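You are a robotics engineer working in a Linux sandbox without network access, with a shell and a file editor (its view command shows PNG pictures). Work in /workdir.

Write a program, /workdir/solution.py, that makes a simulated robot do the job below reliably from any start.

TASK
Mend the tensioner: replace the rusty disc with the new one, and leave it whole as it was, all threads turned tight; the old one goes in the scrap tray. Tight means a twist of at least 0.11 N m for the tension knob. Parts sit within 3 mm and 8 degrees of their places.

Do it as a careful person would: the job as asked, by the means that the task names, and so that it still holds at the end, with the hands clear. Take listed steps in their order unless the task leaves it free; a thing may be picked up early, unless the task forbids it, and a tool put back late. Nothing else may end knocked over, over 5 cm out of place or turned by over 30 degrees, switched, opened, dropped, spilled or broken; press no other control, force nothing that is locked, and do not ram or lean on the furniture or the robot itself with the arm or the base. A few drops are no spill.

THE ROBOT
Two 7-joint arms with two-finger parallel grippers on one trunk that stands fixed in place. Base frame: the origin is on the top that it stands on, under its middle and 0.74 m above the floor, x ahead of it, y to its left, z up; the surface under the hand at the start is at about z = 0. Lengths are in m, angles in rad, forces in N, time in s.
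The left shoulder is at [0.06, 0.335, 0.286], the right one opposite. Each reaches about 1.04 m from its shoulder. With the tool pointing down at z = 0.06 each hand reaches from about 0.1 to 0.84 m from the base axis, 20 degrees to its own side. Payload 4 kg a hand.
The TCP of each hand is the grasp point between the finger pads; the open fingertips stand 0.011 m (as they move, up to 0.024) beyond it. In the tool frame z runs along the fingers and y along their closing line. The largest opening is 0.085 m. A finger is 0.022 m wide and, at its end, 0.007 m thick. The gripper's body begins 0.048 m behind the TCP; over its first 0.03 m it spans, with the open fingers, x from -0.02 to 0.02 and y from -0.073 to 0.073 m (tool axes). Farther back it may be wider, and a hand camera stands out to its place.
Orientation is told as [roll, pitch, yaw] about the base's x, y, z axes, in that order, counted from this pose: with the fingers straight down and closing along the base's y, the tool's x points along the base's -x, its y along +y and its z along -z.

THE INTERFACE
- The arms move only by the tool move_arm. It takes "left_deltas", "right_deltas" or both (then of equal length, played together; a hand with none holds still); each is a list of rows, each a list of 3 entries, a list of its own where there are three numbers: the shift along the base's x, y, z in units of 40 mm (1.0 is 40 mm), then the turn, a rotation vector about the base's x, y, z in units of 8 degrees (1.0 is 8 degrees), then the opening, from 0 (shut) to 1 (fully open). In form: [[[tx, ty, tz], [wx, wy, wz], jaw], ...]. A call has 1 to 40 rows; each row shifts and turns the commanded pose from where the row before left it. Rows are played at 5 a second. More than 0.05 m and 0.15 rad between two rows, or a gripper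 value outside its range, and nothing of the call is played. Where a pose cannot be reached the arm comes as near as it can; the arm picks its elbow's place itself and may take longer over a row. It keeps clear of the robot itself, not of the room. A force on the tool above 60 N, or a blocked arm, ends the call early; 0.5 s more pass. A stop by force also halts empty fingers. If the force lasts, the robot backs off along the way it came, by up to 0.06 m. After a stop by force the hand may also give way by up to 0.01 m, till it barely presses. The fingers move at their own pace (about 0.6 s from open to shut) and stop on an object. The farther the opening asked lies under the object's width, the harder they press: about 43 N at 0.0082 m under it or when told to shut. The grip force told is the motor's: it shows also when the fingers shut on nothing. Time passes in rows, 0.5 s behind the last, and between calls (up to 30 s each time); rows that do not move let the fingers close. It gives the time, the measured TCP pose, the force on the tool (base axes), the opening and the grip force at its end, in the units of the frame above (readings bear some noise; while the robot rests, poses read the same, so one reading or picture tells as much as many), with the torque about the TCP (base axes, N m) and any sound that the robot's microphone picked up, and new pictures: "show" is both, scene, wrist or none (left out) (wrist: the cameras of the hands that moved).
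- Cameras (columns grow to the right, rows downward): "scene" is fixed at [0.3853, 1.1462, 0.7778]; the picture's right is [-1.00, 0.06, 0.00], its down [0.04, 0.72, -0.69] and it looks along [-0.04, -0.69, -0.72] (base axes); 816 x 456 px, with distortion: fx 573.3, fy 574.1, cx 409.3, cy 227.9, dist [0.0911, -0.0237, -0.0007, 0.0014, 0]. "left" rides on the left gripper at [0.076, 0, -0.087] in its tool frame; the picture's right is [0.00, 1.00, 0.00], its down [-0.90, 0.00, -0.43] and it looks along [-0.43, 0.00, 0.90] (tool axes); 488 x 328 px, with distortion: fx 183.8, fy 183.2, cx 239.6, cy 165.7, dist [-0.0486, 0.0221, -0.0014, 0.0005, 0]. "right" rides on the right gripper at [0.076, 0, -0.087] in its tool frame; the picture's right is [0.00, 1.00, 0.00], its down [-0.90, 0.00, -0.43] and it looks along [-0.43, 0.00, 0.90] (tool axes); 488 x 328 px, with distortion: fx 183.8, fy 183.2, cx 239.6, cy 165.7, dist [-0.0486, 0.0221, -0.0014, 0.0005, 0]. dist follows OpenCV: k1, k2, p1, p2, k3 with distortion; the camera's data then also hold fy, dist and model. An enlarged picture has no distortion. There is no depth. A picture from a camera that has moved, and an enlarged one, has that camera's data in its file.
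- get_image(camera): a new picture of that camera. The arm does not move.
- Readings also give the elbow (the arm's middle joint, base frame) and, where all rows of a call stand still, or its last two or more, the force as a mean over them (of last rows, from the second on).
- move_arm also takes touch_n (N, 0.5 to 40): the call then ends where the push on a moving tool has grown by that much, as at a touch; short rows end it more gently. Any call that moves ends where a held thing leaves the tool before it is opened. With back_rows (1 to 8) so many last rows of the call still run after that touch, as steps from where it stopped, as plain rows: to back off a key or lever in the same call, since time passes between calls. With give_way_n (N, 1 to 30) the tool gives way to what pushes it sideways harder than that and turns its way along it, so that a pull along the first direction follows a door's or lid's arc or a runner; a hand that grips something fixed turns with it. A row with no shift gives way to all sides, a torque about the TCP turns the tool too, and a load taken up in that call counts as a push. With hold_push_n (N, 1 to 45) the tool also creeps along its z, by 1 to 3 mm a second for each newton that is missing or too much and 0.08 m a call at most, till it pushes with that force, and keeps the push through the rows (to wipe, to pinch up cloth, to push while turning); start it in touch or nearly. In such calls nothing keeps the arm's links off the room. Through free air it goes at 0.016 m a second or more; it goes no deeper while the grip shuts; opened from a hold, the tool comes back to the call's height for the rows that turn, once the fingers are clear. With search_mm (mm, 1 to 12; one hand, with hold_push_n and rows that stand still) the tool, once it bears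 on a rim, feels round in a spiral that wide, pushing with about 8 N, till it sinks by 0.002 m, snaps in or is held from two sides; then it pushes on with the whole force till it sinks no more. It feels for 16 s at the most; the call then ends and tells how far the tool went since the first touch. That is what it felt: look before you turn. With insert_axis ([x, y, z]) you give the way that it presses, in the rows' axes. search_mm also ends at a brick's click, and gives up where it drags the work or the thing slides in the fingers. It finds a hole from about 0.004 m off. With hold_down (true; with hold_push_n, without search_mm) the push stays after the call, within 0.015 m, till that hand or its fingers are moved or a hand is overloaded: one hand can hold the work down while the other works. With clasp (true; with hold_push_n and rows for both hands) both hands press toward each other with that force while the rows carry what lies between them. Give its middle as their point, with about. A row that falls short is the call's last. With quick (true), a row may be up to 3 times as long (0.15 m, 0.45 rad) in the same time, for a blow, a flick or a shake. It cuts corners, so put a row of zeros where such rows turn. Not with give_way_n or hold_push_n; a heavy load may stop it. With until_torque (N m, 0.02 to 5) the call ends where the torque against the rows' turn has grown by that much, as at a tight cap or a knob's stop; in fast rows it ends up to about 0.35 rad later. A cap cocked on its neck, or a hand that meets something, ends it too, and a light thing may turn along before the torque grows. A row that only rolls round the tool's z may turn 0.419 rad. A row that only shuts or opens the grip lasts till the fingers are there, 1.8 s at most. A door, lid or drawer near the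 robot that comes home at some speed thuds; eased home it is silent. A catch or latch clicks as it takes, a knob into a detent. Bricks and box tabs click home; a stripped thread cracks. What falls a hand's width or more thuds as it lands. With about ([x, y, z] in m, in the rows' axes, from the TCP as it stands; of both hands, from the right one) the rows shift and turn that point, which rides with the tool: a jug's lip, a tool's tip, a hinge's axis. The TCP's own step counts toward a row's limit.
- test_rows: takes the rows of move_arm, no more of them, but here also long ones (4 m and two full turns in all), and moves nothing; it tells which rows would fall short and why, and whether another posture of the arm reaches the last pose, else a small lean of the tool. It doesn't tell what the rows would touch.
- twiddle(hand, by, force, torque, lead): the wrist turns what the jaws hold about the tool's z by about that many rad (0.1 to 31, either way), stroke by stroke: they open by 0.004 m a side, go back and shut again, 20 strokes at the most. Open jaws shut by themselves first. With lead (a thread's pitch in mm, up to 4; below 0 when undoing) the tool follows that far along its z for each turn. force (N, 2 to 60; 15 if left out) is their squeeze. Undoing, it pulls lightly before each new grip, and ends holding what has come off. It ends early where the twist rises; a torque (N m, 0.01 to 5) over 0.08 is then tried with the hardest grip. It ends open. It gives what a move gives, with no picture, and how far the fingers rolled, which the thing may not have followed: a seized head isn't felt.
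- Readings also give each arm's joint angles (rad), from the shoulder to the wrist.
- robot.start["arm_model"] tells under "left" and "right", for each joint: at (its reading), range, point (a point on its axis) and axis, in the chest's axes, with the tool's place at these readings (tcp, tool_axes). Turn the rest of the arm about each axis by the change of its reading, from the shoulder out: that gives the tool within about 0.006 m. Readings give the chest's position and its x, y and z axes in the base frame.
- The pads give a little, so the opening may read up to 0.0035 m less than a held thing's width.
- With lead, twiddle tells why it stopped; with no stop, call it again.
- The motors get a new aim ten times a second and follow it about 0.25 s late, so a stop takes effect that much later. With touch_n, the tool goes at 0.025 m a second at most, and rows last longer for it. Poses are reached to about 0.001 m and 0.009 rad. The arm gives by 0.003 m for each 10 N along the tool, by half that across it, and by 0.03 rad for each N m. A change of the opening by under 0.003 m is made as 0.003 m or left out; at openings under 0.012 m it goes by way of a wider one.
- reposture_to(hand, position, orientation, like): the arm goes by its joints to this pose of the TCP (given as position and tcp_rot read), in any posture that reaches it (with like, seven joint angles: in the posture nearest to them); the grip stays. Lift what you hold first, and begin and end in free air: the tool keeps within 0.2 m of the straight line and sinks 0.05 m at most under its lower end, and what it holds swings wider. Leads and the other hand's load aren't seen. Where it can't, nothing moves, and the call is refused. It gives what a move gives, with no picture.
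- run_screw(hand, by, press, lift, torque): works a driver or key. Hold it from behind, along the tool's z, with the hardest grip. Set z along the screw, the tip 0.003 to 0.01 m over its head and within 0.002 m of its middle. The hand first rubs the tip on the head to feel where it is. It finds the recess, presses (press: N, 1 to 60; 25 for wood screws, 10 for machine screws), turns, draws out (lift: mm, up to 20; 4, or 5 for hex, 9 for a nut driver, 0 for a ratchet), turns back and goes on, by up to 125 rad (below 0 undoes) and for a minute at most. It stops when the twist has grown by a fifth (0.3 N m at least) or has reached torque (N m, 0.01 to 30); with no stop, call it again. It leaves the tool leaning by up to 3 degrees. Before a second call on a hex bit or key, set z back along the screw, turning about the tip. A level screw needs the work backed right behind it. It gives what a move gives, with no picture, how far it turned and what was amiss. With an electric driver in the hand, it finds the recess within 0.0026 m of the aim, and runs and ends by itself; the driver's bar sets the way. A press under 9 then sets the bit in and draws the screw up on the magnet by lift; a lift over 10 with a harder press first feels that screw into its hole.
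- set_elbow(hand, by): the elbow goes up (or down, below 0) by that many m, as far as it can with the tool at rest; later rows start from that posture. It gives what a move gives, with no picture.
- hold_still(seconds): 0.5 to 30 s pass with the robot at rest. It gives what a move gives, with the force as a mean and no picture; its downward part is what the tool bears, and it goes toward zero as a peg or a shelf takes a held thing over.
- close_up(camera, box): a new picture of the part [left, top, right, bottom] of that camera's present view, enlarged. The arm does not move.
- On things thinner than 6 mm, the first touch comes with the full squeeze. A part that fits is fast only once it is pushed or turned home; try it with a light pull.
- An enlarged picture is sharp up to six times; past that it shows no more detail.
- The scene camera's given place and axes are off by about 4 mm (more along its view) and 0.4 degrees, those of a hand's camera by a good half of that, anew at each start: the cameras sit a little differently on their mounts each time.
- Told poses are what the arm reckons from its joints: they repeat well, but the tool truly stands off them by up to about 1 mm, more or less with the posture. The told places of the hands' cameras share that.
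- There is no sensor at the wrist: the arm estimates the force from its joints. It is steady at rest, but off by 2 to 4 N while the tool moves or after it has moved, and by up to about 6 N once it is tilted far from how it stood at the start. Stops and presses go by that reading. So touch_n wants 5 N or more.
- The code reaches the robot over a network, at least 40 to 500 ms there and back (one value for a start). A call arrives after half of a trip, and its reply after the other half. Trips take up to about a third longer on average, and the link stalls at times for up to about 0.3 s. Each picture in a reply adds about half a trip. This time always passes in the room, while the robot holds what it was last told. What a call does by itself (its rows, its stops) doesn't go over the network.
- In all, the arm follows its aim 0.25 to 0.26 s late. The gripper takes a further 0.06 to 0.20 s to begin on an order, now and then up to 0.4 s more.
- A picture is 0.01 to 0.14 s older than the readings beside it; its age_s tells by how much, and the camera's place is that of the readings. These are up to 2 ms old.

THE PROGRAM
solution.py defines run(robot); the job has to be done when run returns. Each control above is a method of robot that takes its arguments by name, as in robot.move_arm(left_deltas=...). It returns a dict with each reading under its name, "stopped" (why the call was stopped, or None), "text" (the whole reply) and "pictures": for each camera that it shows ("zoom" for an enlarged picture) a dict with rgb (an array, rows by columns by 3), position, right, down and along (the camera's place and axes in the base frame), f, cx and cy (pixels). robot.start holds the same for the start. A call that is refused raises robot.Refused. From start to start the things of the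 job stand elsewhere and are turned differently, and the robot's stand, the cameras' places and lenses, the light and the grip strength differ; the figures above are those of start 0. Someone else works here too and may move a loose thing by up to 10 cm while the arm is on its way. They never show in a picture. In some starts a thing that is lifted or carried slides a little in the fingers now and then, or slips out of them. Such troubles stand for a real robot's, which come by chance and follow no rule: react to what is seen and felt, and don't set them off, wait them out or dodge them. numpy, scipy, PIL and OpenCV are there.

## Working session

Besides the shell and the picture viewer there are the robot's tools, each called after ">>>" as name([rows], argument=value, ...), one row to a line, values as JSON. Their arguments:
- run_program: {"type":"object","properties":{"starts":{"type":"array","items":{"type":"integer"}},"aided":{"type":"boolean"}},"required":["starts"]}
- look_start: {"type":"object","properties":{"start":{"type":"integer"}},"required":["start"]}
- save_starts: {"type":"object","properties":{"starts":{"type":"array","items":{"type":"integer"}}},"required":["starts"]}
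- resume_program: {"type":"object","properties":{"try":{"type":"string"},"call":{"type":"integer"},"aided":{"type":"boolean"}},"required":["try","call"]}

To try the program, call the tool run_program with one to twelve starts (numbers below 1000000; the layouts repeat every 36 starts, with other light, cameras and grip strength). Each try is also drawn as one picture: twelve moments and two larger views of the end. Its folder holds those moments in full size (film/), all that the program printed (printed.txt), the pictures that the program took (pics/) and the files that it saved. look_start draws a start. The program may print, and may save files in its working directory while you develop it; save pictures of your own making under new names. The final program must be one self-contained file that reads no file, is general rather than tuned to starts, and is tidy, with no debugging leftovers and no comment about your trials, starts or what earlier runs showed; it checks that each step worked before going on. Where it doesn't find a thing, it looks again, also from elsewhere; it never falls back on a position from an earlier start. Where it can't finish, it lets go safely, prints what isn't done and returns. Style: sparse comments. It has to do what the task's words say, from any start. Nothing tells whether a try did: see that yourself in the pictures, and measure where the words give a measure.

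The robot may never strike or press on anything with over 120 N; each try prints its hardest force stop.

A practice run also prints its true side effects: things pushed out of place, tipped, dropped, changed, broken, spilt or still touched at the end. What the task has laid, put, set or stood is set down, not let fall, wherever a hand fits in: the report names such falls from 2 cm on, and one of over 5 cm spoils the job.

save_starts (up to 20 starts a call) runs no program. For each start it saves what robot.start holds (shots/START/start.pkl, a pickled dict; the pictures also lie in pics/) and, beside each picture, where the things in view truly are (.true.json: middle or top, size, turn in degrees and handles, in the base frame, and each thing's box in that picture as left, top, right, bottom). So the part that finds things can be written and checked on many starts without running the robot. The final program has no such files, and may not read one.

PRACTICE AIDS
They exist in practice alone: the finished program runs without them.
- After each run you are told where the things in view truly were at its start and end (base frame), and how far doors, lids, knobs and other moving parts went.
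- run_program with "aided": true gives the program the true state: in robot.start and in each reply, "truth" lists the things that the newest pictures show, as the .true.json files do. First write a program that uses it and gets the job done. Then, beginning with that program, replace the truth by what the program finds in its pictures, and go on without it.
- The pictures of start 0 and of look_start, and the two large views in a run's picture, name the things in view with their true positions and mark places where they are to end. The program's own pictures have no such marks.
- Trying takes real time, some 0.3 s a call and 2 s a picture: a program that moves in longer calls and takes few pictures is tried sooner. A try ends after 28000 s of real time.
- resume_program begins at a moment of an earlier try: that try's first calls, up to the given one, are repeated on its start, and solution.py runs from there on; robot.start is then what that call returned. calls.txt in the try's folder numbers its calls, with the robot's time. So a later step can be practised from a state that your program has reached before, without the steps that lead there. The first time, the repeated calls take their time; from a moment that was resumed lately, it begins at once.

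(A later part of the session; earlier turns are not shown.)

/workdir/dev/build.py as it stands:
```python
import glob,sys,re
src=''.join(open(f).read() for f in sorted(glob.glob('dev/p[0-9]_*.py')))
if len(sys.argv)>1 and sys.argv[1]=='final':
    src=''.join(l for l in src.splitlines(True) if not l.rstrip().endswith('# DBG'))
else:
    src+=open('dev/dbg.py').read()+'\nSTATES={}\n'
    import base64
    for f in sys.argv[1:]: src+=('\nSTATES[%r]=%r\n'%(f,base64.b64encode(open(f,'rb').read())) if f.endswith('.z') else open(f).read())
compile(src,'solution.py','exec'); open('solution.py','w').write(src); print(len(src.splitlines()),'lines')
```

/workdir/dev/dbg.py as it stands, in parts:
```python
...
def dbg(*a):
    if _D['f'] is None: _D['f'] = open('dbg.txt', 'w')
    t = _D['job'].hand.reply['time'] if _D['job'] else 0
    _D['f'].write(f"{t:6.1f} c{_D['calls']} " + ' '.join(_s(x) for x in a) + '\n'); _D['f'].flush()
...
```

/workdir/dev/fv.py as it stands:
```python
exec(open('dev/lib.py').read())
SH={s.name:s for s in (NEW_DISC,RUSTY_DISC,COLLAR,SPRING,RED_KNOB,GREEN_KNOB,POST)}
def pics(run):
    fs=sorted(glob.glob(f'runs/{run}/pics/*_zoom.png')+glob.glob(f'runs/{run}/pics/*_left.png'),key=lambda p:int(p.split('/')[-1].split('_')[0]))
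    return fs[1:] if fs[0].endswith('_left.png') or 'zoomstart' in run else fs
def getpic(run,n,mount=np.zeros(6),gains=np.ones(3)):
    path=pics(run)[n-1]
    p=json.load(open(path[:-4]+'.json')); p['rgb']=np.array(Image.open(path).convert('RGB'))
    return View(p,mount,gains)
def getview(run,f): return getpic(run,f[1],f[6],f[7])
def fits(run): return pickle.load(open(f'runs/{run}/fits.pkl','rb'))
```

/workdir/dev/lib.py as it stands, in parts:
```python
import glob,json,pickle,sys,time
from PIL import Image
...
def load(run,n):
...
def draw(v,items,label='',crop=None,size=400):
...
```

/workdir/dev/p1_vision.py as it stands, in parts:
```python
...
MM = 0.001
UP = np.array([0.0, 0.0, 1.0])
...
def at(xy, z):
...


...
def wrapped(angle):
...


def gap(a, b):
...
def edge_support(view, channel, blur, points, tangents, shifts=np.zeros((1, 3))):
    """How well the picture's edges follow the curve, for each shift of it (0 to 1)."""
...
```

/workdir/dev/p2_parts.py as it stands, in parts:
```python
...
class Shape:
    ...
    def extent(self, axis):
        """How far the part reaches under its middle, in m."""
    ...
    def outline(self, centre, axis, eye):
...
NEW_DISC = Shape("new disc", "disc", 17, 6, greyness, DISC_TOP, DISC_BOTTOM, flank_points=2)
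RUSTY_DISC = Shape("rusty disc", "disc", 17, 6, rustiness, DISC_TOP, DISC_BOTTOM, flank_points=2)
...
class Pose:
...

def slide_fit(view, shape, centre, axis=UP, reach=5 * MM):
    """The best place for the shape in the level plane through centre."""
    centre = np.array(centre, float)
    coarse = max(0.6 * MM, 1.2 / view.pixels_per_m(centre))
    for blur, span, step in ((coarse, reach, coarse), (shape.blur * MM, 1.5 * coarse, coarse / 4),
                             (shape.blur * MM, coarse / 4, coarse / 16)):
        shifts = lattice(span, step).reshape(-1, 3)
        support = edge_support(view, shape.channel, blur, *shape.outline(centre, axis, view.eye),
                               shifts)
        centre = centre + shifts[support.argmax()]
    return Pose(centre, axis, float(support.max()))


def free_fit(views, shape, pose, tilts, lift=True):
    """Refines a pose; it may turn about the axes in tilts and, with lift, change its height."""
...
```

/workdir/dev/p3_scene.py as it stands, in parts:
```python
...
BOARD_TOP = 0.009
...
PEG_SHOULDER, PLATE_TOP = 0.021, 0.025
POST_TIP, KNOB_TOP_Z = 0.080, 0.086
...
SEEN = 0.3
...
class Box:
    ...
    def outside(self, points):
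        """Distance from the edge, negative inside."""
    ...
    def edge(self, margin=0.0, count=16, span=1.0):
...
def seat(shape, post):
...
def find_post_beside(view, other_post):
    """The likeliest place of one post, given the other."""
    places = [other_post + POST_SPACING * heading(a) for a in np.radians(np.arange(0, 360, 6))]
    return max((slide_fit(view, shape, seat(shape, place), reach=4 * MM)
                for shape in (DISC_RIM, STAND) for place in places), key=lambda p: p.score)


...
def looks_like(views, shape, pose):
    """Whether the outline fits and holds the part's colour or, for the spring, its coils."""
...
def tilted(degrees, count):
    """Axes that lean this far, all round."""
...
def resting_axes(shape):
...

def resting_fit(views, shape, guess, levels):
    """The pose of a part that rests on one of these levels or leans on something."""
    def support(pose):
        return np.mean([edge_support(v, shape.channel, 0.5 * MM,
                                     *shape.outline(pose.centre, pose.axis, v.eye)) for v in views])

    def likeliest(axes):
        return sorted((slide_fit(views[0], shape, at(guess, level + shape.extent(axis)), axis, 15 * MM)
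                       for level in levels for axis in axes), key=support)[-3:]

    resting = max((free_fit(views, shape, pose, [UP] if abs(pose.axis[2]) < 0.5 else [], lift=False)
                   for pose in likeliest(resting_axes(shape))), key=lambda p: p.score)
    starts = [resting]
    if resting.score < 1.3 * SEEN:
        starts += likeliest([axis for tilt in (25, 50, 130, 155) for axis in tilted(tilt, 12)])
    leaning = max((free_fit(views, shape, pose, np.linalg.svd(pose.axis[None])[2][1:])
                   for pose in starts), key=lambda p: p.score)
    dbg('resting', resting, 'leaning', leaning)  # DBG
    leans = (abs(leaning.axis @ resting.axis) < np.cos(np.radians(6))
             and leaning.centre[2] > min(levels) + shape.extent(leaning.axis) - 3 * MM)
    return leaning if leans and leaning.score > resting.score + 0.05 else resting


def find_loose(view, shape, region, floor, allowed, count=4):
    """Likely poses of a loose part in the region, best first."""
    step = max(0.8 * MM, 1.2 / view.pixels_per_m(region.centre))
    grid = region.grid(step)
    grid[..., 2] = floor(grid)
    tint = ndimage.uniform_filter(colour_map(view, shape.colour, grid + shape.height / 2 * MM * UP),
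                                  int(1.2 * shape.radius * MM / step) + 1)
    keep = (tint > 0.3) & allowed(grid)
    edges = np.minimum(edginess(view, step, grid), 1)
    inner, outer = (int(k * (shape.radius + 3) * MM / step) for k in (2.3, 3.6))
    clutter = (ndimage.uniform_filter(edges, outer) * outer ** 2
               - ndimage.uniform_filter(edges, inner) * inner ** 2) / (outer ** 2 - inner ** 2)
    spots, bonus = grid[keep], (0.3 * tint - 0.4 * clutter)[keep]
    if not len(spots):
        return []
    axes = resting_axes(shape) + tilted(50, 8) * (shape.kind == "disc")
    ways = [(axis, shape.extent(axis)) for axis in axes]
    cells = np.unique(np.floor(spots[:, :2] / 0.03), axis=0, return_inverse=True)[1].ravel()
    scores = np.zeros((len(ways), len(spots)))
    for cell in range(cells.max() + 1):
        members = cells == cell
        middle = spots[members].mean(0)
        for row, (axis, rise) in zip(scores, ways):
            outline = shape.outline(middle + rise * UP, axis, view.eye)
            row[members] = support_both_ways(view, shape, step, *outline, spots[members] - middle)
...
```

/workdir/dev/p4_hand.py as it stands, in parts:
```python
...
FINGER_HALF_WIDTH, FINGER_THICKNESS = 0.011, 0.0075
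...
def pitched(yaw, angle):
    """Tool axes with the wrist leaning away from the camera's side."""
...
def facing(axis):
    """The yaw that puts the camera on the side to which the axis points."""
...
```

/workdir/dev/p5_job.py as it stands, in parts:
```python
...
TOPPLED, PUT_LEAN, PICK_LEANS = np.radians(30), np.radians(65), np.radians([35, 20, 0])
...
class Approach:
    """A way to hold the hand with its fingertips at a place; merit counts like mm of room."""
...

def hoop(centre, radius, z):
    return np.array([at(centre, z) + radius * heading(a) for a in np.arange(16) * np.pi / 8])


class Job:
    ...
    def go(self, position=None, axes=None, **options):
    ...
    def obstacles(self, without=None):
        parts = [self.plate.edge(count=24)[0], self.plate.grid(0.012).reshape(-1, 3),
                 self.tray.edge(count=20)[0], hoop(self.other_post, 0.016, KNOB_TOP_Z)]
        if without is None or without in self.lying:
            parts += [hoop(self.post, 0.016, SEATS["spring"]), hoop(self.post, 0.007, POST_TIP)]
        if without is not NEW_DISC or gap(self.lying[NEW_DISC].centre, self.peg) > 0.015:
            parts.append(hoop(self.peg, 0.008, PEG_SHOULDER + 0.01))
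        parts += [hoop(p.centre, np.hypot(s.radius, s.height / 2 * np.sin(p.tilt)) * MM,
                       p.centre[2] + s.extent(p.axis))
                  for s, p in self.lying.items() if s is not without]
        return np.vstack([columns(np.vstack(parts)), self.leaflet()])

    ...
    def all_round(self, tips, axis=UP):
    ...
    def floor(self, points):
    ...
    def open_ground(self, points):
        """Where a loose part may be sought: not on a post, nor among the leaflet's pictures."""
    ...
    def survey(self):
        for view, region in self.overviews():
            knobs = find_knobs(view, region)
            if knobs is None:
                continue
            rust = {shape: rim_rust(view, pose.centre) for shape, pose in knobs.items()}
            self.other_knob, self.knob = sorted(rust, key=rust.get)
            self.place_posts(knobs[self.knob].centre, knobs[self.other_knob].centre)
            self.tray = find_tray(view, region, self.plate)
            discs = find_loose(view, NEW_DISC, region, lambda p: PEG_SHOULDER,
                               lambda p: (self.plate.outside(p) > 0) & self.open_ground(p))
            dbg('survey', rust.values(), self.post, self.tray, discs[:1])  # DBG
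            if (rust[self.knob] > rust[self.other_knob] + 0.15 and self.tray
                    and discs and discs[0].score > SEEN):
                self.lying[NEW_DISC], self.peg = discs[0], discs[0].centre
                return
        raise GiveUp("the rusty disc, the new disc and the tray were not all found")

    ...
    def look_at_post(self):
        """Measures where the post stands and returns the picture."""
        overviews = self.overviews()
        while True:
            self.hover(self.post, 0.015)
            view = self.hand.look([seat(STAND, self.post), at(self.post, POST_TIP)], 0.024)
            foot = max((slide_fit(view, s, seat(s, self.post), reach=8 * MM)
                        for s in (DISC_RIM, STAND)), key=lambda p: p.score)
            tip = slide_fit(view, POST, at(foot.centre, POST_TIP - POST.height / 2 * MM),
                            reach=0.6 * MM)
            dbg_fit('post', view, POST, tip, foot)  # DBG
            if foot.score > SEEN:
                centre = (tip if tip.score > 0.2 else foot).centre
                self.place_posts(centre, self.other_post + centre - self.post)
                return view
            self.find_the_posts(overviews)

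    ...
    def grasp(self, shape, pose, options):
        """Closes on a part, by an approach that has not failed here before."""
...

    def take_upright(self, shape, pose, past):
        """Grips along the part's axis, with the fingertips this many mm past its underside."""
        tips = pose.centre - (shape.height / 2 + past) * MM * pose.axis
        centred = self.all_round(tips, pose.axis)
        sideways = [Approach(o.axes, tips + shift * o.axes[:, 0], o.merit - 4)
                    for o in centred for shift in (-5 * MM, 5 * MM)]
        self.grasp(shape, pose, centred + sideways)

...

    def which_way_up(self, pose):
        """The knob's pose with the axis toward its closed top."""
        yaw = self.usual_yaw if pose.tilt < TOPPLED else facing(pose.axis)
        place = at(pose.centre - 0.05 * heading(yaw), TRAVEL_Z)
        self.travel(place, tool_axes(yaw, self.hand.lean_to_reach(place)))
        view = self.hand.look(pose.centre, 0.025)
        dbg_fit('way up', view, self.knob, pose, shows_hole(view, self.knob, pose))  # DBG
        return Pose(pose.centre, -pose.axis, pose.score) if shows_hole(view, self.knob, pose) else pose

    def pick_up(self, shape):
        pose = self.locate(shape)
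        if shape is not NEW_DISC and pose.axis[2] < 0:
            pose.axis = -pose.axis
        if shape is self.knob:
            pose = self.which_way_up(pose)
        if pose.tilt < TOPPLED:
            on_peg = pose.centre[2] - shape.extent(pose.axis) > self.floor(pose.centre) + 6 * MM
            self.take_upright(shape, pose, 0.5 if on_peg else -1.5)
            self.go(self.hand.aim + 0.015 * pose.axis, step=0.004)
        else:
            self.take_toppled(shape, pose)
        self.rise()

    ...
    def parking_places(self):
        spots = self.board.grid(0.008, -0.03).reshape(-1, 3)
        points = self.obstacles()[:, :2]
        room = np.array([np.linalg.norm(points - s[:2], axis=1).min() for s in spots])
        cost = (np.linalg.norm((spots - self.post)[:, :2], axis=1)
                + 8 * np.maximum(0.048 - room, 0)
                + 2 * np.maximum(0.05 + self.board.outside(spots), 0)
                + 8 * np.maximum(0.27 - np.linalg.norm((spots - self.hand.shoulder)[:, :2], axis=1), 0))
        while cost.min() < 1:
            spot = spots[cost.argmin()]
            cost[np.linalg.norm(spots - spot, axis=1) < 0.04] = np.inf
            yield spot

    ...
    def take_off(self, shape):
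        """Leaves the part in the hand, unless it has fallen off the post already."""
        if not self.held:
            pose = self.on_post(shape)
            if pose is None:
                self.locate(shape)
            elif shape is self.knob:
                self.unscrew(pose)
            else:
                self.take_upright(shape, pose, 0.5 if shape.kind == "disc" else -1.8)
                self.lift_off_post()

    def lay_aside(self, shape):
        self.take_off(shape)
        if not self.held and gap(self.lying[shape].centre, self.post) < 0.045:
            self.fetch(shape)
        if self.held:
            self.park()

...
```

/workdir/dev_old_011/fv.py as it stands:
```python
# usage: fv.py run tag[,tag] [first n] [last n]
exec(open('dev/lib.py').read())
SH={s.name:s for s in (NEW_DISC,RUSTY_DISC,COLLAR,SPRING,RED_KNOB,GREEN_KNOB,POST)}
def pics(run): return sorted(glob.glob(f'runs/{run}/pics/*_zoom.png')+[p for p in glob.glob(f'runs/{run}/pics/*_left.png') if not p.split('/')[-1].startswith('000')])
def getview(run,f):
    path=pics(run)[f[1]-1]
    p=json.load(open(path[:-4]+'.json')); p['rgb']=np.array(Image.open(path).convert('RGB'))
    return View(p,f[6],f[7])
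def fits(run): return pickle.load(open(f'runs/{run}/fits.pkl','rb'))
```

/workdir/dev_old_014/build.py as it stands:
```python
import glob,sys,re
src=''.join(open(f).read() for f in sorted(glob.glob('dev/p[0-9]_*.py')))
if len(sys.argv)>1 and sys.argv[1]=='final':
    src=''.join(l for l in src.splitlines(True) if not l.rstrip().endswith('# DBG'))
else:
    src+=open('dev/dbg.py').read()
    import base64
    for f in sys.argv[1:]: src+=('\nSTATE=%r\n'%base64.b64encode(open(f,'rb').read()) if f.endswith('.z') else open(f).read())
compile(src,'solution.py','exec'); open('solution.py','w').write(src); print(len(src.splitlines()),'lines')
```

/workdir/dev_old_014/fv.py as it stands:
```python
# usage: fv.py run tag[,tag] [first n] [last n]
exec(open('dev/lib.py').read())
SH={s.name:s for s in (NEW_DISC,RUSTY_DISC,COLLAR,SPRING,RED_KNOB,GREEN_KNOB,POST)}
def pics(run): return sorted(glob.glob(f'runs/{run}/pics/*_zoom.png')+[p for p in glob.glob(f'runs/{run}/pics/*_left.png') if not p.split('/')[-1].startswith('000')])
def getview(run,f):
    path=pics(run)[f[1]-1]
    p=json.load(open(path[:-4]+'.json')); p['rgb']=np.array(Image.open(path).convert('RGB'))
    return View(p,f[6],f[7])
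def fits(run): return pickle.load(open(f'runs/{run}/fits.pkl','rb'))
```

```bash
cd /workdir; for s in 2 4 6 10 12 14 16; do echo == $s; grep -E "STEP|TROUBLE|LANDED|grasp" runs/027_start$s/dbg.txt | grep -v slipped | tac | awk '/STEP/{print; exit} {print}' | tac | cut -c1-130 | head -12; done
```

```text
== 2
 739.2 c297 STEP putting on the spring
 750.1 c306 grasp spring room -0.32 opening 19.6 fresh 108
 765.6 c313 TROUBLE putting on the spring the fingers did not get down around it
 778.1 c323 grasp spring room -0.32 opening 19.6 fresh 93
 797.2 c330 TROUBLE putting on the spring the fingers did not get down around it
 813.3 c340 grasp spring room -3.08 opening 19.6 fresh 78
 828.5 c347 TROUBLE putting on the spring the fingers did not get down around it
 840.6 c357 grasp spring room -3.21 opening 19.6 fresh 69
 856.1 c364 TROUBLE putting on the spring the fingers did not get down around it
 869.3 c374 grasp spring room -3.69 opening 19.6 fresh 60
 884.2 c381 TROUBLE putting on the spring the fingers did not get down around it
 897.0 c391 grasp spring room -3.19 opening 19.6 fresh 51
== 4
 429.7 c141 STEP putting on the new disc
 440.0 c150 grasp new disc room 29.2 opening 46 fresh 108
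 463.4 c166 LANDED new disc (0.468 0.721 0.023) tilt 46 from post 98
 757.0 c280 TROUBLE putting on the new disc the new disc was not found
 955.3 c364 TROUBLE putting on the new disc the new disc was not found
1172.8 c448 TROUBLE putting on the new disc the new disc was not found
1401.0 c532 TROUBLE putting on the new disc the new disc was not found
1636.4 c616 TROUBLE putting on the new disc the new disc was not found
1866.1 c700 TROUBLE putting on the new disc the new disc was not found
2065.3 c784 TROUBLE putting on the new disc the new disc was not found
== 6
 793.5 c406 STEP putting on the knob
 803.4 c418 grasp red knob room 13.7 opening 38 fresh 108
 824.6 c434 LANDED red knob (0.505 0.476 0.017) tilt 180 from post 65
 844.8 c452 grasp red knob room 11 opening 38 fresh 108
 899.0 c481 grasp red knob room 26.4 opening 38 fresh 6
 940.4 c510 grasp red knob room 10.5 opening 38 fresh 108
 996.3 c539 grasp red knob room 27.2 opening 38 fresh 6
1037.5 c568 grasp red knob room 24.4 opening 38 fresh 108
1072.7 c587 TROUBLE putting on the knob it does not stand upright
1093.8 c600 grasp red knob room 25.9 opening 38 fresh 6
1136.6 c629 grasp red knob room 24.1 opening 38 fresh 108
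1190.5 c658 grasp red knob room 27.1 opening 38 fresh 6
== 10
 402.0 c132 STEP scrapping the rusty disc
 406.0 c136 grasp rusty disc room 16.4 opening 46 fresh 108
 427.4 c151 LANDED rusty disc (0.208 0.447 0.034) tilt 0 from post 136
 570.0 c220 TROUBLE scrapping the rusty disc the rusty disc was not found
 644.9 c256 TROUBLE scrapping the rusty disc the rusty disc was not found
 720.6 c292 TROUBLE scrapping the rusty disc the rusty disc was not found
 795.0 c328 TROUBLE scrapping the rusty disc the rusty disc was not found
 872.8 c370 TROUBLE scrapping the rusty disc the rusty disc was not found
 938.2 c406 TROUBLE scrapping the rusty disc the rusty disc was not found
1007.0 c448 TROUBLE scrapping the rusty disc the rusty disc was not found
== 12
 370.9 c112 STEP scrapping the rusty disc
 375.1 c115 grasp rusty disc room 15.4 opening 46 fresh 108
 396.4 c130 LANDED rusty disc (0.353 0.588 0.023) tilt 44 from post 67
 429.7 c151 grasp rusty disc room -1.04 opening 40 fresh 6
 476.7 c178 grasp rusty disc room -2.33 opening 40 fresh 6
 497.6 c185 TROUBLE scrapping the rusty disc the fingers did not get down around it
 522.7 c201 grasp rusty disc room -2.93 opening 40 fresh 4
 544.3 c208 TROUBLE scrapping the rusty disc the fingers did not get down around it
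 568.6 c224 grasp rusty disc room -2.92 opening 40 fresh 3
 593.2 c231 TROUBLE scrapping the rusty disc the fingers did not get down around it
 620.7 c247 grasp rusty disc room -19.6 opening 40 fresh 1
 646.4 c255 TROUBLE scrapping the rusty disc the fingers did not get down around it
== 14
 405.3 c120 STEP scrapping the rusty disc
 411.3 c123 grasp rusty disc room 15.4 opening 46 fresh 108
 436.0 c138 LANDED rusty disc (0.505 0.521 0.023) tilt 136 from post 47
 476.9 c159 grasp rusty disc room -2.85 opening 40 fresh 6
 504.3 c166 TROUBLE scrapping the rusty disc the fingers did not get down around it
 536.0 c182 grasp rusty disc room -2.99 opening 40 fresh 3
 558.3 c189 TROUBLE scrapping the rusty disc the fingers did not get down around it
 585.7 c205 grasp rusty disc room -19.2 opening 40 fresh 1
 603.4 c210 TROUBLE scrapping the rusty disc it is no longer seen there
 630.0 c226 grasp rusty disc room -3.08 opening 40 fresh 0
 656.4 c233 TROUBLE scrapping the rusty disc the fingers did not get down around it
 688.3 c249 grasp rusty disc room -3.14 opening 40 fresh 0
== 16
 775.2 c310 STEP putting on the knob
 791.3 c322 grasp red knob room 12.9 opening 38 fresh 108
 821.5 c338 LANDED red knob (0.681 0.562 0.013) tilt 89 from post 247
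 849.4 c356 TROUBLE putting on the knob the red knob was not found
 867.3 c368 TROUBLE putting on the knob the red knob was not found
 885.3 c380 TROUBLE putting on the knob the red knob was not found
 903.0 c392 TROUBLE putting on the knob the red knob was not found
 920.8 c404 TROUBLE putting on the knob the red knob was not found
 938.5 c416 TROUBLE putting on the knob the red knob was not found
 957.2 c428 TROUBLE putting on the knob the red knob was not found
```

```bash
cd /workdir && awk '$1>463 && $1<560' runs/027_start4/dbg.txt | grep -v "   mv" | cut -c1-250 | head -20; echo; awk '$1>824 && $1<1075' runs/027_start6/dbg.txt | grep -E "way up|inspect.*(True|False)|grasp|park" | cut -c1-170; echo;  awk '$1>396 && $1<480' runs/027_start12/dbg.txt | grep -E "way up|inspect.*(True|False)|grasp|park|near|TROUBLE" | cut -c1-170
```

```text
 463.4 c166 LANDED new disc (0.468 0.721 0.023) tilt 46 from post 98
 463.4 c166 #39 post post [[411.  640.9  75. ] ax[0. 0. 1.] s0.40]  [[411.1 641.   38.3] ax[0. 0. 1.] s0.54]
 463.4 c166 #39 seated new disc [[411.9 640.2  44. ] ax[0. 0. 1.] s0.14] E[34.9 71.2  0. ] tilt0 1
 468.6 c172 resting [[461.1 731.6  38. ] ax[ 0.29 -0.96  0.  ] s0.16] leaning [[468.5 721.   22.8] ax[ 0.35  0.58 -0.74] s0.25]
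 468.6 c172 colour 0.741 0.355 closed 0.121
 468.6 c172 #40 inspect new disc [[461.1 731.6  38. ] ax[ 0.29 -0.96  0.  ] s0.16] E[-6.9 10.6 15. ] tilt46 False
 468.6 c172 #41 inspect new disc [[461.1 731.6  38. ] ax[ 0.29 -0.96  0.  ] s0.16] E[-6.9 10.6 15. ] tilt46
 468.6 c172 colour 0.741 0.355 closed 0.121
 477.1 c175 guesses 42 new disc ([[469.  720.6  24. ] ax[-0.54 -0.54  0.64] s0.36] [[392.8 673.2  42. ] ax[ 0.97 -0.26  0.  ] s0.22] [[423.  652.1  40. ] ax[-0.54 -0.54  0.64] s0.18] [[412.9 669.4  42. ] ax[ 0.71 -0.71  0.  ] s0.08])
 484.6 c181 resting [[465. 732.  38.] ax[0.08 1.   0.  ] s0.17] leaning [[468.4 721.1  23.5] ax[ 0.36  0.57 -0.74] s0.24]
 484.6 c181 colour 0.726 0.279 closed 0.0685
 484.6 c181 #43 inspect new disc [[465. 732.  38.] ax[0.08 1.   0.  ] s0.17] E[-3. 11. 15.] tilt46 False
 484.6 c181 #44 inspect new disc [[465. 732.  38.] ax[0.08 1.   0.  ] s0.17] E[-3. 11. 15.] tilt46
 484.6 c181 colour 0.726 0.279 closed 0.0685
 496.4 c187 resting [[381.  664.8  26. ] ax[-0.9   0.44  0.  ] s0.19] leaning [[380.7 664.9  27.1] ax[-0.9   0.43 -0.06] s0.31]
 496.4 c187 colour 1 0.999 closed 0.2
 496.4 c187 #45 inspect new disc [[381.  664.8  26. ] ax[-0.9   0.44  0.  ] s0.19] E[  4.   95.8 -18. ] tilt0 False
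 496.4 c187 #46 inspect new disc [[381.  664.8  26. ] ax[-0.9   0.44  0.  ] s0.19] E[  4.   95.8 -18. ] tilt0
 496.4 c187 colour 1 0.999 closed 0.2
 513.0 c193 resting [[411.7 638.7  28. ] ax[ 0.  0. -1.] s0.17] leaning [[411.7 639.   33.8] ax[ 0.02 -0.05 -1.  ] s0.19]

 830.7 c440 #108 inspect red knob [[482.9 459.3  22.2] ax[0.12 0.3  0.95] s0.19] E[-22.1 -16.7   5.2] tilt180 False
 842.2 c449 #111 inspect red knob [[505.6 475.4  17. ] ax[0. 0. 1.] s0.40] E[ 0.6 -0.6  0. ] tilt180 True
 844.8 c452 #113 way up red knob [[505.6 475.4  17. ] ax[0. 0. 1.] s0.40] E[ 0.6 -0.6  0. ] tilt180 True
 844.8 c452 grasp red knob room 11 opening 38 fresh 108
 866.0 c465 park [417.18 543.8    9.  ] 1 0
 891.9 c478 #117 inspect red knob [[418.5 540.2  22.4] ax[ 0.63 -0.77  0.  ] s0.44] E[ 0.5 -0.8  0.4] tilt90 True
 899.0 c481 #119 way up red knob [[418.5 540.2  22.4] ax[ 0.63 -0.77  0.  ] s0.44] E[ 0.5 -0.8  0.4] tilt90 False
 899.0 c481 grasp red knob room 26.4 opening 38 fresh 6
 920.4 c494 park [517.05 494.38   9.  ] 1 0
 937.8 c507 #123 inspect red knob [[526.  478.8  17. ] ax[0. 0. 1.] s0.43] E[ 1.  -1.2  0. ] tilt180 True
 940.4 c510 #125 way up red knob [[526.  478.8  17. ] ax[0. 0. 1.] s0.43] E[ 1.  -1.2  0. ] tilt180 True
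 940.4 c510 grasp red knob room 10.5 opening 38 fresh 108
 961.7 c523 park [417.18 543.8    9.  ] 1 0
 989.5 c536 #129 inspect red knob [[420.2 542.1  22.4] ax[ 0.65 -0.76  0.  ] s0.43] E[ 0.2 -0.9  0.4] tilt90 True
 996.3 c539 #131 way up red knob [[420.2 542.1  22.4] ax[ 0.65 -0.76  0.  ] s0.43] E[ 0.2 -0.9  0.4] tilt90 False
 996.3 c539 grasp red knob room 27.2 opening 38 fresh 6
1017.9 c552 park [517.05 494.38   9.  ] 1 0
1035.1 c565 #135 inspect red knob [[523.  480.2  17. ] ax[0. 0. 1.] s0.41] E[ 1.  -0.8  0. ] tilt180 True
1037.5 c568 #137 way up red knob [[523.  480.2  17. ] ax[0. 0. 1.] s0.41] E[ 1.  -0.8  0. ] tilt180 True
1037.5 c568 grasp red knob room 24.4 opening 38 fresh 108
1058.8 c581 park [417.18 543.8    9.  ] 1 0

 401.5 c136 #34 inspect rusty disc [[363.1 532.6  42. ] ax[0.42 0.91 0.  ] s0.24] E[ 10.1 -55.4  19. ] tilt44 False
 415.1 c145 #37 inspect rusty disc [[353.  587.2  22.9] ax[-0.44  0.55  0.71] s0.50] E[-0.  -0.8 -0.1] tilt44 True
 429.7 c151 #39 inspect rusty disc [[352.7 587.6  23.5] ax[-0.46  0.54  0.71] s0.50] E[-0.3 -0.4  0.5] tilt44 True
 429.7 c151 grasp rusty disc room -1.04 opening 40 fresh 6
 444.6 c155 #41 near rusty disc [[352.  588.5  23.5] ax[-0.46  0.54  0.71] s0.55] E[-1.   0.5  0.5] tilt44
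 450.9 c160 #42 near rusty disc [[351.2 589.4  23.5] ax[-0.46  0.54  0.71] s0.34] E[-0.8  1.4  0.5] tilt42
 453.9 c162 TROUBLE scrapping the rusty disc it slipped out of the fingers
 462.1 c172 #44 inspect rusty disc [[353.9 587.   23.1] ax[-0.46  0.57  0.68] s0.50] E[-0.1 -0.   0.1] tilt46 True
 476.7 c178 #46 inspect rusty disc [[354.  587.1  23.1] ax[-0.46  0.57  0.68] s0.50] E[0.  0.1 0.1] tilt46 True
 476.7 c178 grasp rusty disc room -2.33 opening 40 fresh 6
```

```bash
cd /workdir && cat > /tmp/a.py <<'E'
exec(open('dev/fv.py').read())
ims=[]
for run,ns in (('027_start4',(40,41,43,44)),('027_start6',(113,119,131,117)),('027_start12',(37,41,42,46))):
    F=fits(run)
    for n in ns:
        f=[f for f in F if f[1]==n][0]
        v=getview(run,f); v.rgb=np.clip(v.rgb,0,255)
        ims.append(cv2.resize(draw(v,[(SH[f[2]],Pose(f[3],f[4]))],f'{run} {n}'),(400,269)))
Image.fromarray(np.vstack([np.hstack(ims[i:i+4]) for i in (0,4,8)])).save('/tmp/o.png')
E
python3 /tmp/a.py
```

```text
(no output)
```

View /tmp/o.png

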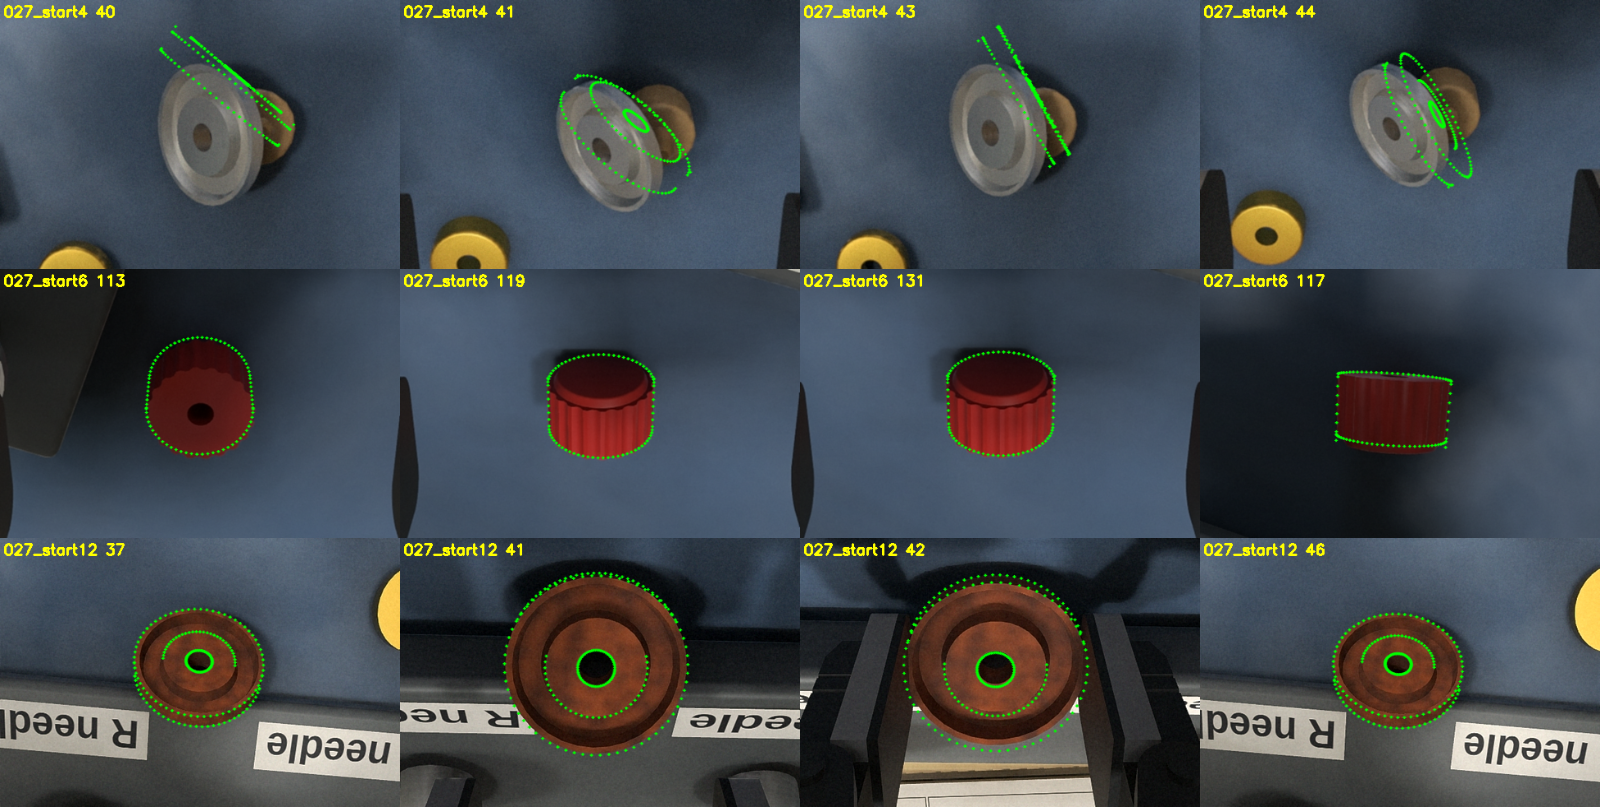

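```bash
cd /workdir && python3 - <<'E'
def rep(a,b):
    global s
    assert s.count(a)==1,(a,s.count(a))
    s=s.replace(a,b)
p='dev/p3_scene.py'; s=open(p).read()
a=s.index('def resting_fit('); b=s.index('def find_loose(')
s=s[:a]+'''def resting_fit(views, shape, guess, levels):
    """The pose of a part that rests on one of these levels, or leans or lies on something else."""
    def support(pose):
        return np.mean([edge_support(v, shape.channel, 0.5 * MM,
                                     *shape.outline(pose.centre, pose.axis, v.eye)) for v in views])

    def likeliest(axes, floors):
        return sorted((slide_fit(views[0], shape, at(guess, z + shape.extent(axis)), axis, 15 * MM)
                       for z in floors for axis in axes), key=support)[-3:]

    def freed(poses):
        return best_of(free_fit(views, shape, p, np.linalg.svd(p.axis[None])[2][1:]) for p in poses)

    resting = best_of(free_fit(views, shape, pose, [UP] if abs(pose.axis[2]) < 0.5 else [], lift=False)
                      for pose in likeliest(resting_axes(shape), levels))
    lowest = min(*levels, BOARD_TOP)
    loose = freed([resting])
    if resting.score < 1.3 * SEEN:
        leaning = [axis for tilt in (25, 50, 130, 155) for axis in tilted(tilt, 12)]
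        loose = freed([loose] + likeliest(leaning, {lowest, *levels}))
        loose = freed([loose, Pose(loose.centre, -loose.axis)])
    dbg('resting', resting, 'loose', loose)  # DBG
    differs = (abs(loose.axis @ resting.axis) < np.cos(np.radians(6))
               or abs(loose.centre[2] - resting.centre[2]) > 4 * MM)
    possible = -3 * MM < loose.centre[2] - shape.extent(loose.axis) - lowest < 0.04
    return loose if differs and possible and loose.score > resting.score + 0.05 else resting


'''+s[b:]
open(p,'w').write(s)

p='dev/p2_parts.py'; s=open(p).read()
rep('''def slide_fit(''','''def best_of(poses):
    return max(poses, key=lambda pose: pose.score)


def slide_fit(''')
open(p,'w').write(s)

p='dev/p3_scene.py'; s=open(p).read()
rep('''    return max((slide_fit(view, shape, seat(shape, place), reach=4 * MM)
                for shape in (DISC_RIM, STAND) for place in places), key=lambda p: p.score)''',
'''    return best_of(slide_fit(view, shape, seat(shape, place), reach=4 * MM)
                   for shape in (DISC_RIM, STAND) for place in places)''')
open(p,'w').write(s)

p='dev/p5_job.py'; s=open(p).read()
rep('''            foot = max((slide_fit(view, s, seat(s, self.post), reach=8 * MM)
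                        for s in (DISC_RIM, STAND)), key=lambda p: p.score)''',
'''            foot = best_of(slide_fit(view, s, seat(s, self.post), reach=8 * MM) for s in (DISC_RIM, STAND))''')
a=s.index('    def take_upright('); b=s.index('    def which_way_up(')
s=s[:a]+'''    def take_by_rim(self, shape, pose, past):
        """Grips along the part's axis, with the fingertips this many mm past its lower face."""
        axis = pose.axis * np.sign(pose.axis[2])
        tips = pose.centre - (shape.height / 2 + past) * MM * axis
        options = []
        for option in self.all_round(tips, axis):
            # On a leaning part the jaws stay level and the camera on the upper side.
            merit = option.merit - 30 * abs(option.axes[2, 1]) + 30 * min(option.axes[2, 0], 0)
            options += [Approach(option.axes, tips + aside * MM * option.axes[:, 0], merit - 0.8 * abs(aside))
                        for aside in (0, -5, 5)]
        self.grasp(shape, pose, options)

    def take_toppled(self, shape, pose):
        """Grips with the hand leaning toward the part's top, so that leaning back stands it up."""
        either_end = shape not in (self.knob, NEW_DISC)
        yaws = [facing(pose.axis)] + [facing(-pose.axis)] * either_end
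        if pose.tilt > np.pi - TOPPLED:
            yaws = np.radians(np.arange(0, 360, 10))
        ways = [(yaw, lean, 10 * lean) for yaw in yaws for lean in PICK_LEANS]
        options = []
        for yaw, lean, merit in ways + [(facing(-pose.axis), 0.0, -8)]:
            # A corner of each fingertip goes down to just over the part's lowest point.
            drop, sin, cos = shape.extent(pose.axis) - 0.5 * MM, np.sin(lean), np.cos(lean)
            past = np.clip((drop - FINGER_HALF_WIDTH * sin) / cos, MM, 5 * MM)
            aside = min(0.0, (drop - past * cos) / max(sin, 1e-6) - FINGER_HALF_WIDTH)
            axes = pitched(yaw, -lean)
            options.append(Approach(axes, pose.centre + axes @ [aside, 0, past],
                                    merit - abs(wrapped(yaw - self.usual_yaw))))
        self.grasp(shape, pose, options)
        if either_end and self.in_hand.axis @ [1, 0, -1] < 0:
            self.in_hand.axis = -self.in_hand.axis

'''+s[b:]
rep('''        if pose.tilt < TOPPLED:
            on_peg = pose.centre[2] - shape.extent(pose.axis) > self.floor(pose.centre) + 6 * MM
            self.take_upright(shape, pose, 0.5 if on_peg else -1.5)
            self.go(self.hand.aim + 0.015 * pose.axis, step=0.004)
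''','''        propped = shape.kind == "disc" and 0.45 < abs(pose.axis[2]) < 0.98
        if pose.tilt < TOPPLED or propped:
            on_peg = shape is NEW_DISC and gap(pose.centre, self.peg) < 0.005 and not propped
            self.take_by_rim(shape, pose, 0.5 if on_peg else -1.5)
            self.go(self.hand.aim - 0.015 * self.hand.axes[:, 2], step=0.004)
''')
rep('''self.take_upright(shape, pose, 0.5 if shape.kind == "disc" else -1.8)''','''self.take_by_rim(shape, pose, 0.5 if shape.kind == "disc" else -1.8)''')
rep('''        if not self.held and gap(self.lying[shape].centre, self.post) < 0.045:
''','''        if not self.held and room_around(self.lying[shape].centre, self.obstacles(shape)) < 0.035:
''')
rep('''        points = self.obstacles()[:, :2]
        room = np.array([np.linalg.norm(points - s[:2], axis=1).min() for s in spots])
''','''        points = self.obstacles()
        room = np.array([room_around(spot, points) for spot in spots])
''')
rep('''def hoop(''','''def room_around(place, points):
    return float(np.linalg.norm(points[:, :2] - place[:2], axis=1).min())


def hoop(''')
open(p,'w').write(s)
E
grep -n "peg" dev/p5_job.py
```

```text
40:        self.board = self.plate = self.tray = self.peg = None
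102:        if without is not NEW_DISC or gap(self.lying[NEW_DISC].centre, self.peg) > 0.015:
103:            parts.append(hoop(self.peg, 0.008, PEG_SHOULDER + 0.01))
203:                self.lying[NEW_DISC], self.peg = discs[0], discs[0].centre
280:        if shape is NEW_DISC and gap(guess.centre, self.peg) < 0.015:
431:            on_peg = shape is NEW_DISC and gap(pose.centre, self.peg) < 0.005 and not propped
432:            self.take_by_rim(shape, pose, 0.5 if on_peg else -1.5)
```

```bash
cd /workdir && python3 - <<'E'
def rep(a,b):
    global s
    assert s.count(a)==1,(a,s.count(a))
    s=s.replace(a,b)
p='dev/p5_job.py'; s=open(p).read()
rep('''        if without is not NEW_DISC or gap(self.lying[NEW_DISC].centre, self.peg) > 0.015:
            parts.append(hoop(self.peg, 0.008, PEG_SHOULDER + 0.01))
''','')
rep('''                 self.tray.edge(count=20)[0], hoop(self.other_post, 0.016, KNOB_TOP_Z)]''',
'''                 self.tray.edge(count=20)[0], hoop(self.other_post, 0.016, KNOB_TOP_Z),
                 hoop(self.peg, 0.008, PEG_SHOULDER + 0.01)]''')
rep('''            on_peg = shape is NEW_DISC and gap(pose.centre, self.peg) < 0.005 and not propped
            self.take_by_rim(shape, pose, 0.5 if on_peg else -1.5)
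''','''            on_peg = pose.centre[2] - shape.extent(pose.axis) > self.floor(pose.centre) + 6 * MM
            self.take_by_rim(shape, pose, 0.5 if on_peg and not propped else -1.5)
''')
open(p,'w').write(s)
E
grep -h "survey" runs/027_*/dbg.txt | cut -c1-200 | head -4
cat > /tmp/e.py <<'E'
exec(open('dev/fv.py').read())
def dbg(*a): print('   ',*[(np.round(x.centre*1000,1),np.round(x.axis,2),round(x.score,2)) if isinstance(x,Pose) else x for x in a])
for run,n,levels in (('027_start4',40,{0.021}),('027_start4',43,{0.021}),('027_start12',37,{0.009,0.025})):
    F=[f for f in fits(run) if f[0]=='inspect']
    fs=[[f for f in F if f[1]==k][0] for k in (n,n+1)]
    views=[getview(run,f) for f in fs]; sh=SH[fs[0][2]]
    t=time.time(); pose=resting_fit(views,sh,fs[0][3]*[1,1,1] if run!='027_start4' else np.array([0.469,0.7206,0.024]),levels); print(run,n,pose,looks_like(views,sh,pose),time.time()-t)
F=[f for f in fits('027_start10') if f[0]=='inspect' and f[2]=='rusty disc']
for a,b in zip(F[::2],F[1::2]):
    if gap(a[3],(0.208,0.447))<0.02:
        views=[getview('027_start10',f) for f in (a,b)]
        pose=resting_fit(views,RUSTY_DISC,a[3],{0.009,0.013}); print(a[1],pose,looks_like(views,RUSTY_DISC,pose)); 
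        if a[1]>50: break
E
python3 /tmp/e.py
```

```text
   5.2 c6 survey dict_values([0.8582051992416382, 0.0]) [0.32 0.53 0.  ] [box [166.  416.4] 51] ([[374.6 671.7  36. ] ax[-0.54 -0.54  0.64] s0.51])
   5.2 c6 survey dict_values([0.8406628370285034, 0.0]) [0.42 0.57 0.  ] [box [223.9 476.7] 43] ([[463.5 704.7  24. ] ax[0. 0. 1.] s0.47])
   5.9 c6 survey dict_values([0.910286545753479, 0.0]) [0.48 0.61 0.  ] [box [288.4 478. ] 42] ([[532.9 696.1  36. ] ax[-0.54 -0.54  0.64] s0.48])
   6.0 c6 survey dict_values([0.919725775718689, 0.0]) [0.5  0.57 0.  ] [box [352.5 416.9] 122] ([[519.2 652.1  36. ] ax[-0.54 -0.54  0.64] s0.49])
    resting (array([461.3, 731.7,  38. ]), array([ 0.26, -0.97,  0.  ]), np.float64(0.16)) loose (array([468.5, 721.3,  23.2]), array([-0.36, -0.63,  0.68]), np.float64(0.42))
    colour 0.9949566721916199 0.5055509805679321 closed 0.4431731246952424
027_start4 40 Pose(centre=array([0.47, 0.72, 0.02]), axis=array([-0.36, -0.63,  0.68]), score=np.float64(0.4226944732752438)) True 6.526609659194946
    resting (array([464.2, 732.1,  38. ]), array([0.03, 1.  , 0.  ]), np.float64(0.17)) loose (array([468.4, 721.4,  23.7]), array([-0.36, -0.64,  0.68]), np.float64(0.43))
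    colour 0.9996610283851624 0.5082761645317078 closed 0.4634780930662092
027_start4 43 Pose(centre=array([0.47, 0.72, 0.02]), axis=array([-0.36, -0.64,  0.68]), score=np.float64(0.42897498052172034)) True 6.6929755210876465
    resting (array([350.8, 589.6,  28. ]), array([0., 0., 1.]), np.float64(0.26)) loose (array([353. , 587.2,  22.9]), array([-0.45,  0.53,  0.71]), np.float64(0.5))
    colour 0.9572997689247131 0.48930877447128296 closed 0.5308863909159152
027_start12 37 Pose(centre=array([0.35, 0.59, 0.02]), axis=array([-0.45,  0.53,  0.71]), score=np.float64(0.4998093362311129)) True 8.022097826004028
    resting (array([208.9, 445.7,  16. ]), array([0., 0., 1.]), np.float64(0.24)) loose (array([207.7, 446.4,  32.8]), array([0.02, 0.03, 1.  ]), np.float64(0.54))
    colour 0.7298903465270996 0.48964017629623413 closed 0.5964260613736134
39 Pose(centre=array([0.21, 0.45, 0.03]), axis=array([0.02, 0.03, 1.  ]), score=np.float64(0.5359578175295373)) True
    resting (array([198.7, 435.8,  30. ]), array([-0.71, -0.71,  0.  ]), np.float64(0.25)) loose (array([207.2, 446.7,  34.1]), array([0.01, 0.01, 1.  ]), np.float64(0.53))
    colour 0.7335771918296814 0.4897959232330322 closed 0.5853758366132651
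41 Pose(centre=array([0.21, 0.45, 0.03]), axis=array([0.01, 0.01, 1.  ]), score=np.float64(0.5277639195531143)) True
    resting (array([208.9, 445.5,  16. ]), array([0., 0., 1.]), np.float64(0.23)) loose (array([207.2, 446.8,  33.8]), array([0.03, 0.03, 1.  ]), np.float64(0.52))
    colour 0.748622477054596 0.4897959232330322 closed 0.5982193256812037
43 Pose(centre=array([0.21, 0.45, 0.03]), axis=array([0.03, 0.03, 1.  ]), score=np.float64(0.5245812379768274)) True
    resting (array([208.7, 445.9,  16. ]), array([0., 0., 1.]), np.float64(0.23)) loose (array([207.3, 446.7,  33.5]), array([0.02, 0.05, 1.  ]), np.float64(0.51))
    colour 0.7621658444404602 0.4897959232330322 closed 0.5685987080217306
46 Pose(centre=array([0.21, 0.45, 0.03]), axis=array([0.02, 0.05, 1.  ]), score=np.float64(0.5102940347367249)) True
    resting (array([209.3, 446. ,  16. ]), array([0., 0., 1.]), np.float64(0.25)) loose (array([207.5, 446.4,  33.5]), array([0.03, 0.05, 1.  ]), np.float64(0.54))
    colour 0.7612324953079224 0.4897959232330322 closed 0.5970678628639833
49 Pose(centre=array([0.21, 0.45, 0.03]), axis=array([0.03, 0.05, 1.  ]), score=np.float64(0.5370159760166022)) True
    resting (array([209.4, 446.1,  16. ]), array([0., 0., 1.]), np.float64(0.24)) loose (array([207.3, 446.7,  33.8]), array([ 0.  , -0.01,  1.  ]), np.float64(0.55))
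    colour 0.7563960552215576 0.4897959232330322 closed 0.6161871549922747
52 Pose(centre=array([0.21, 0.45, 0.03]), axis=array([ 0.  , -0.01,  1.  ]), score=np.float64(0.549465718500883)) True
```

```bash
cd /workdir && python3 - <<'E'
def rep(a,b):
    global s
    assert s.count(a)==1,(a,s.count(a))
    s=s.replace(a,b)
p='dev/p3_scene.py'; s=open(p).read()
rep('''def find_loose(view, shape, region, floor, allowed, count=4):''','''def find_loose(view, shape, region, floor, allowed, axes=None, count=4):''')
rep('''    axes = resting_axes(shape) + tilted(50, 8) * (shape.kind == "disc")
''','''    axes = axes or resting_axes(shape) + tilted(50, 8) * (shape.kind == "disc")
''')
open(p,'w').write(s)
p='dev/p5_job.py'; s=open(p).read()
rep('''lambda p: (self.plate.outside(p) > 0) & self.open_ground(p))''','''lambda p: (self.plate.outside(p) > 0) & self.open_ground(p), [UP])''')
open(p,'w').write(s)
E
python3 dev/build.py dev/h_drop.py
```

```text
1582 lines
```

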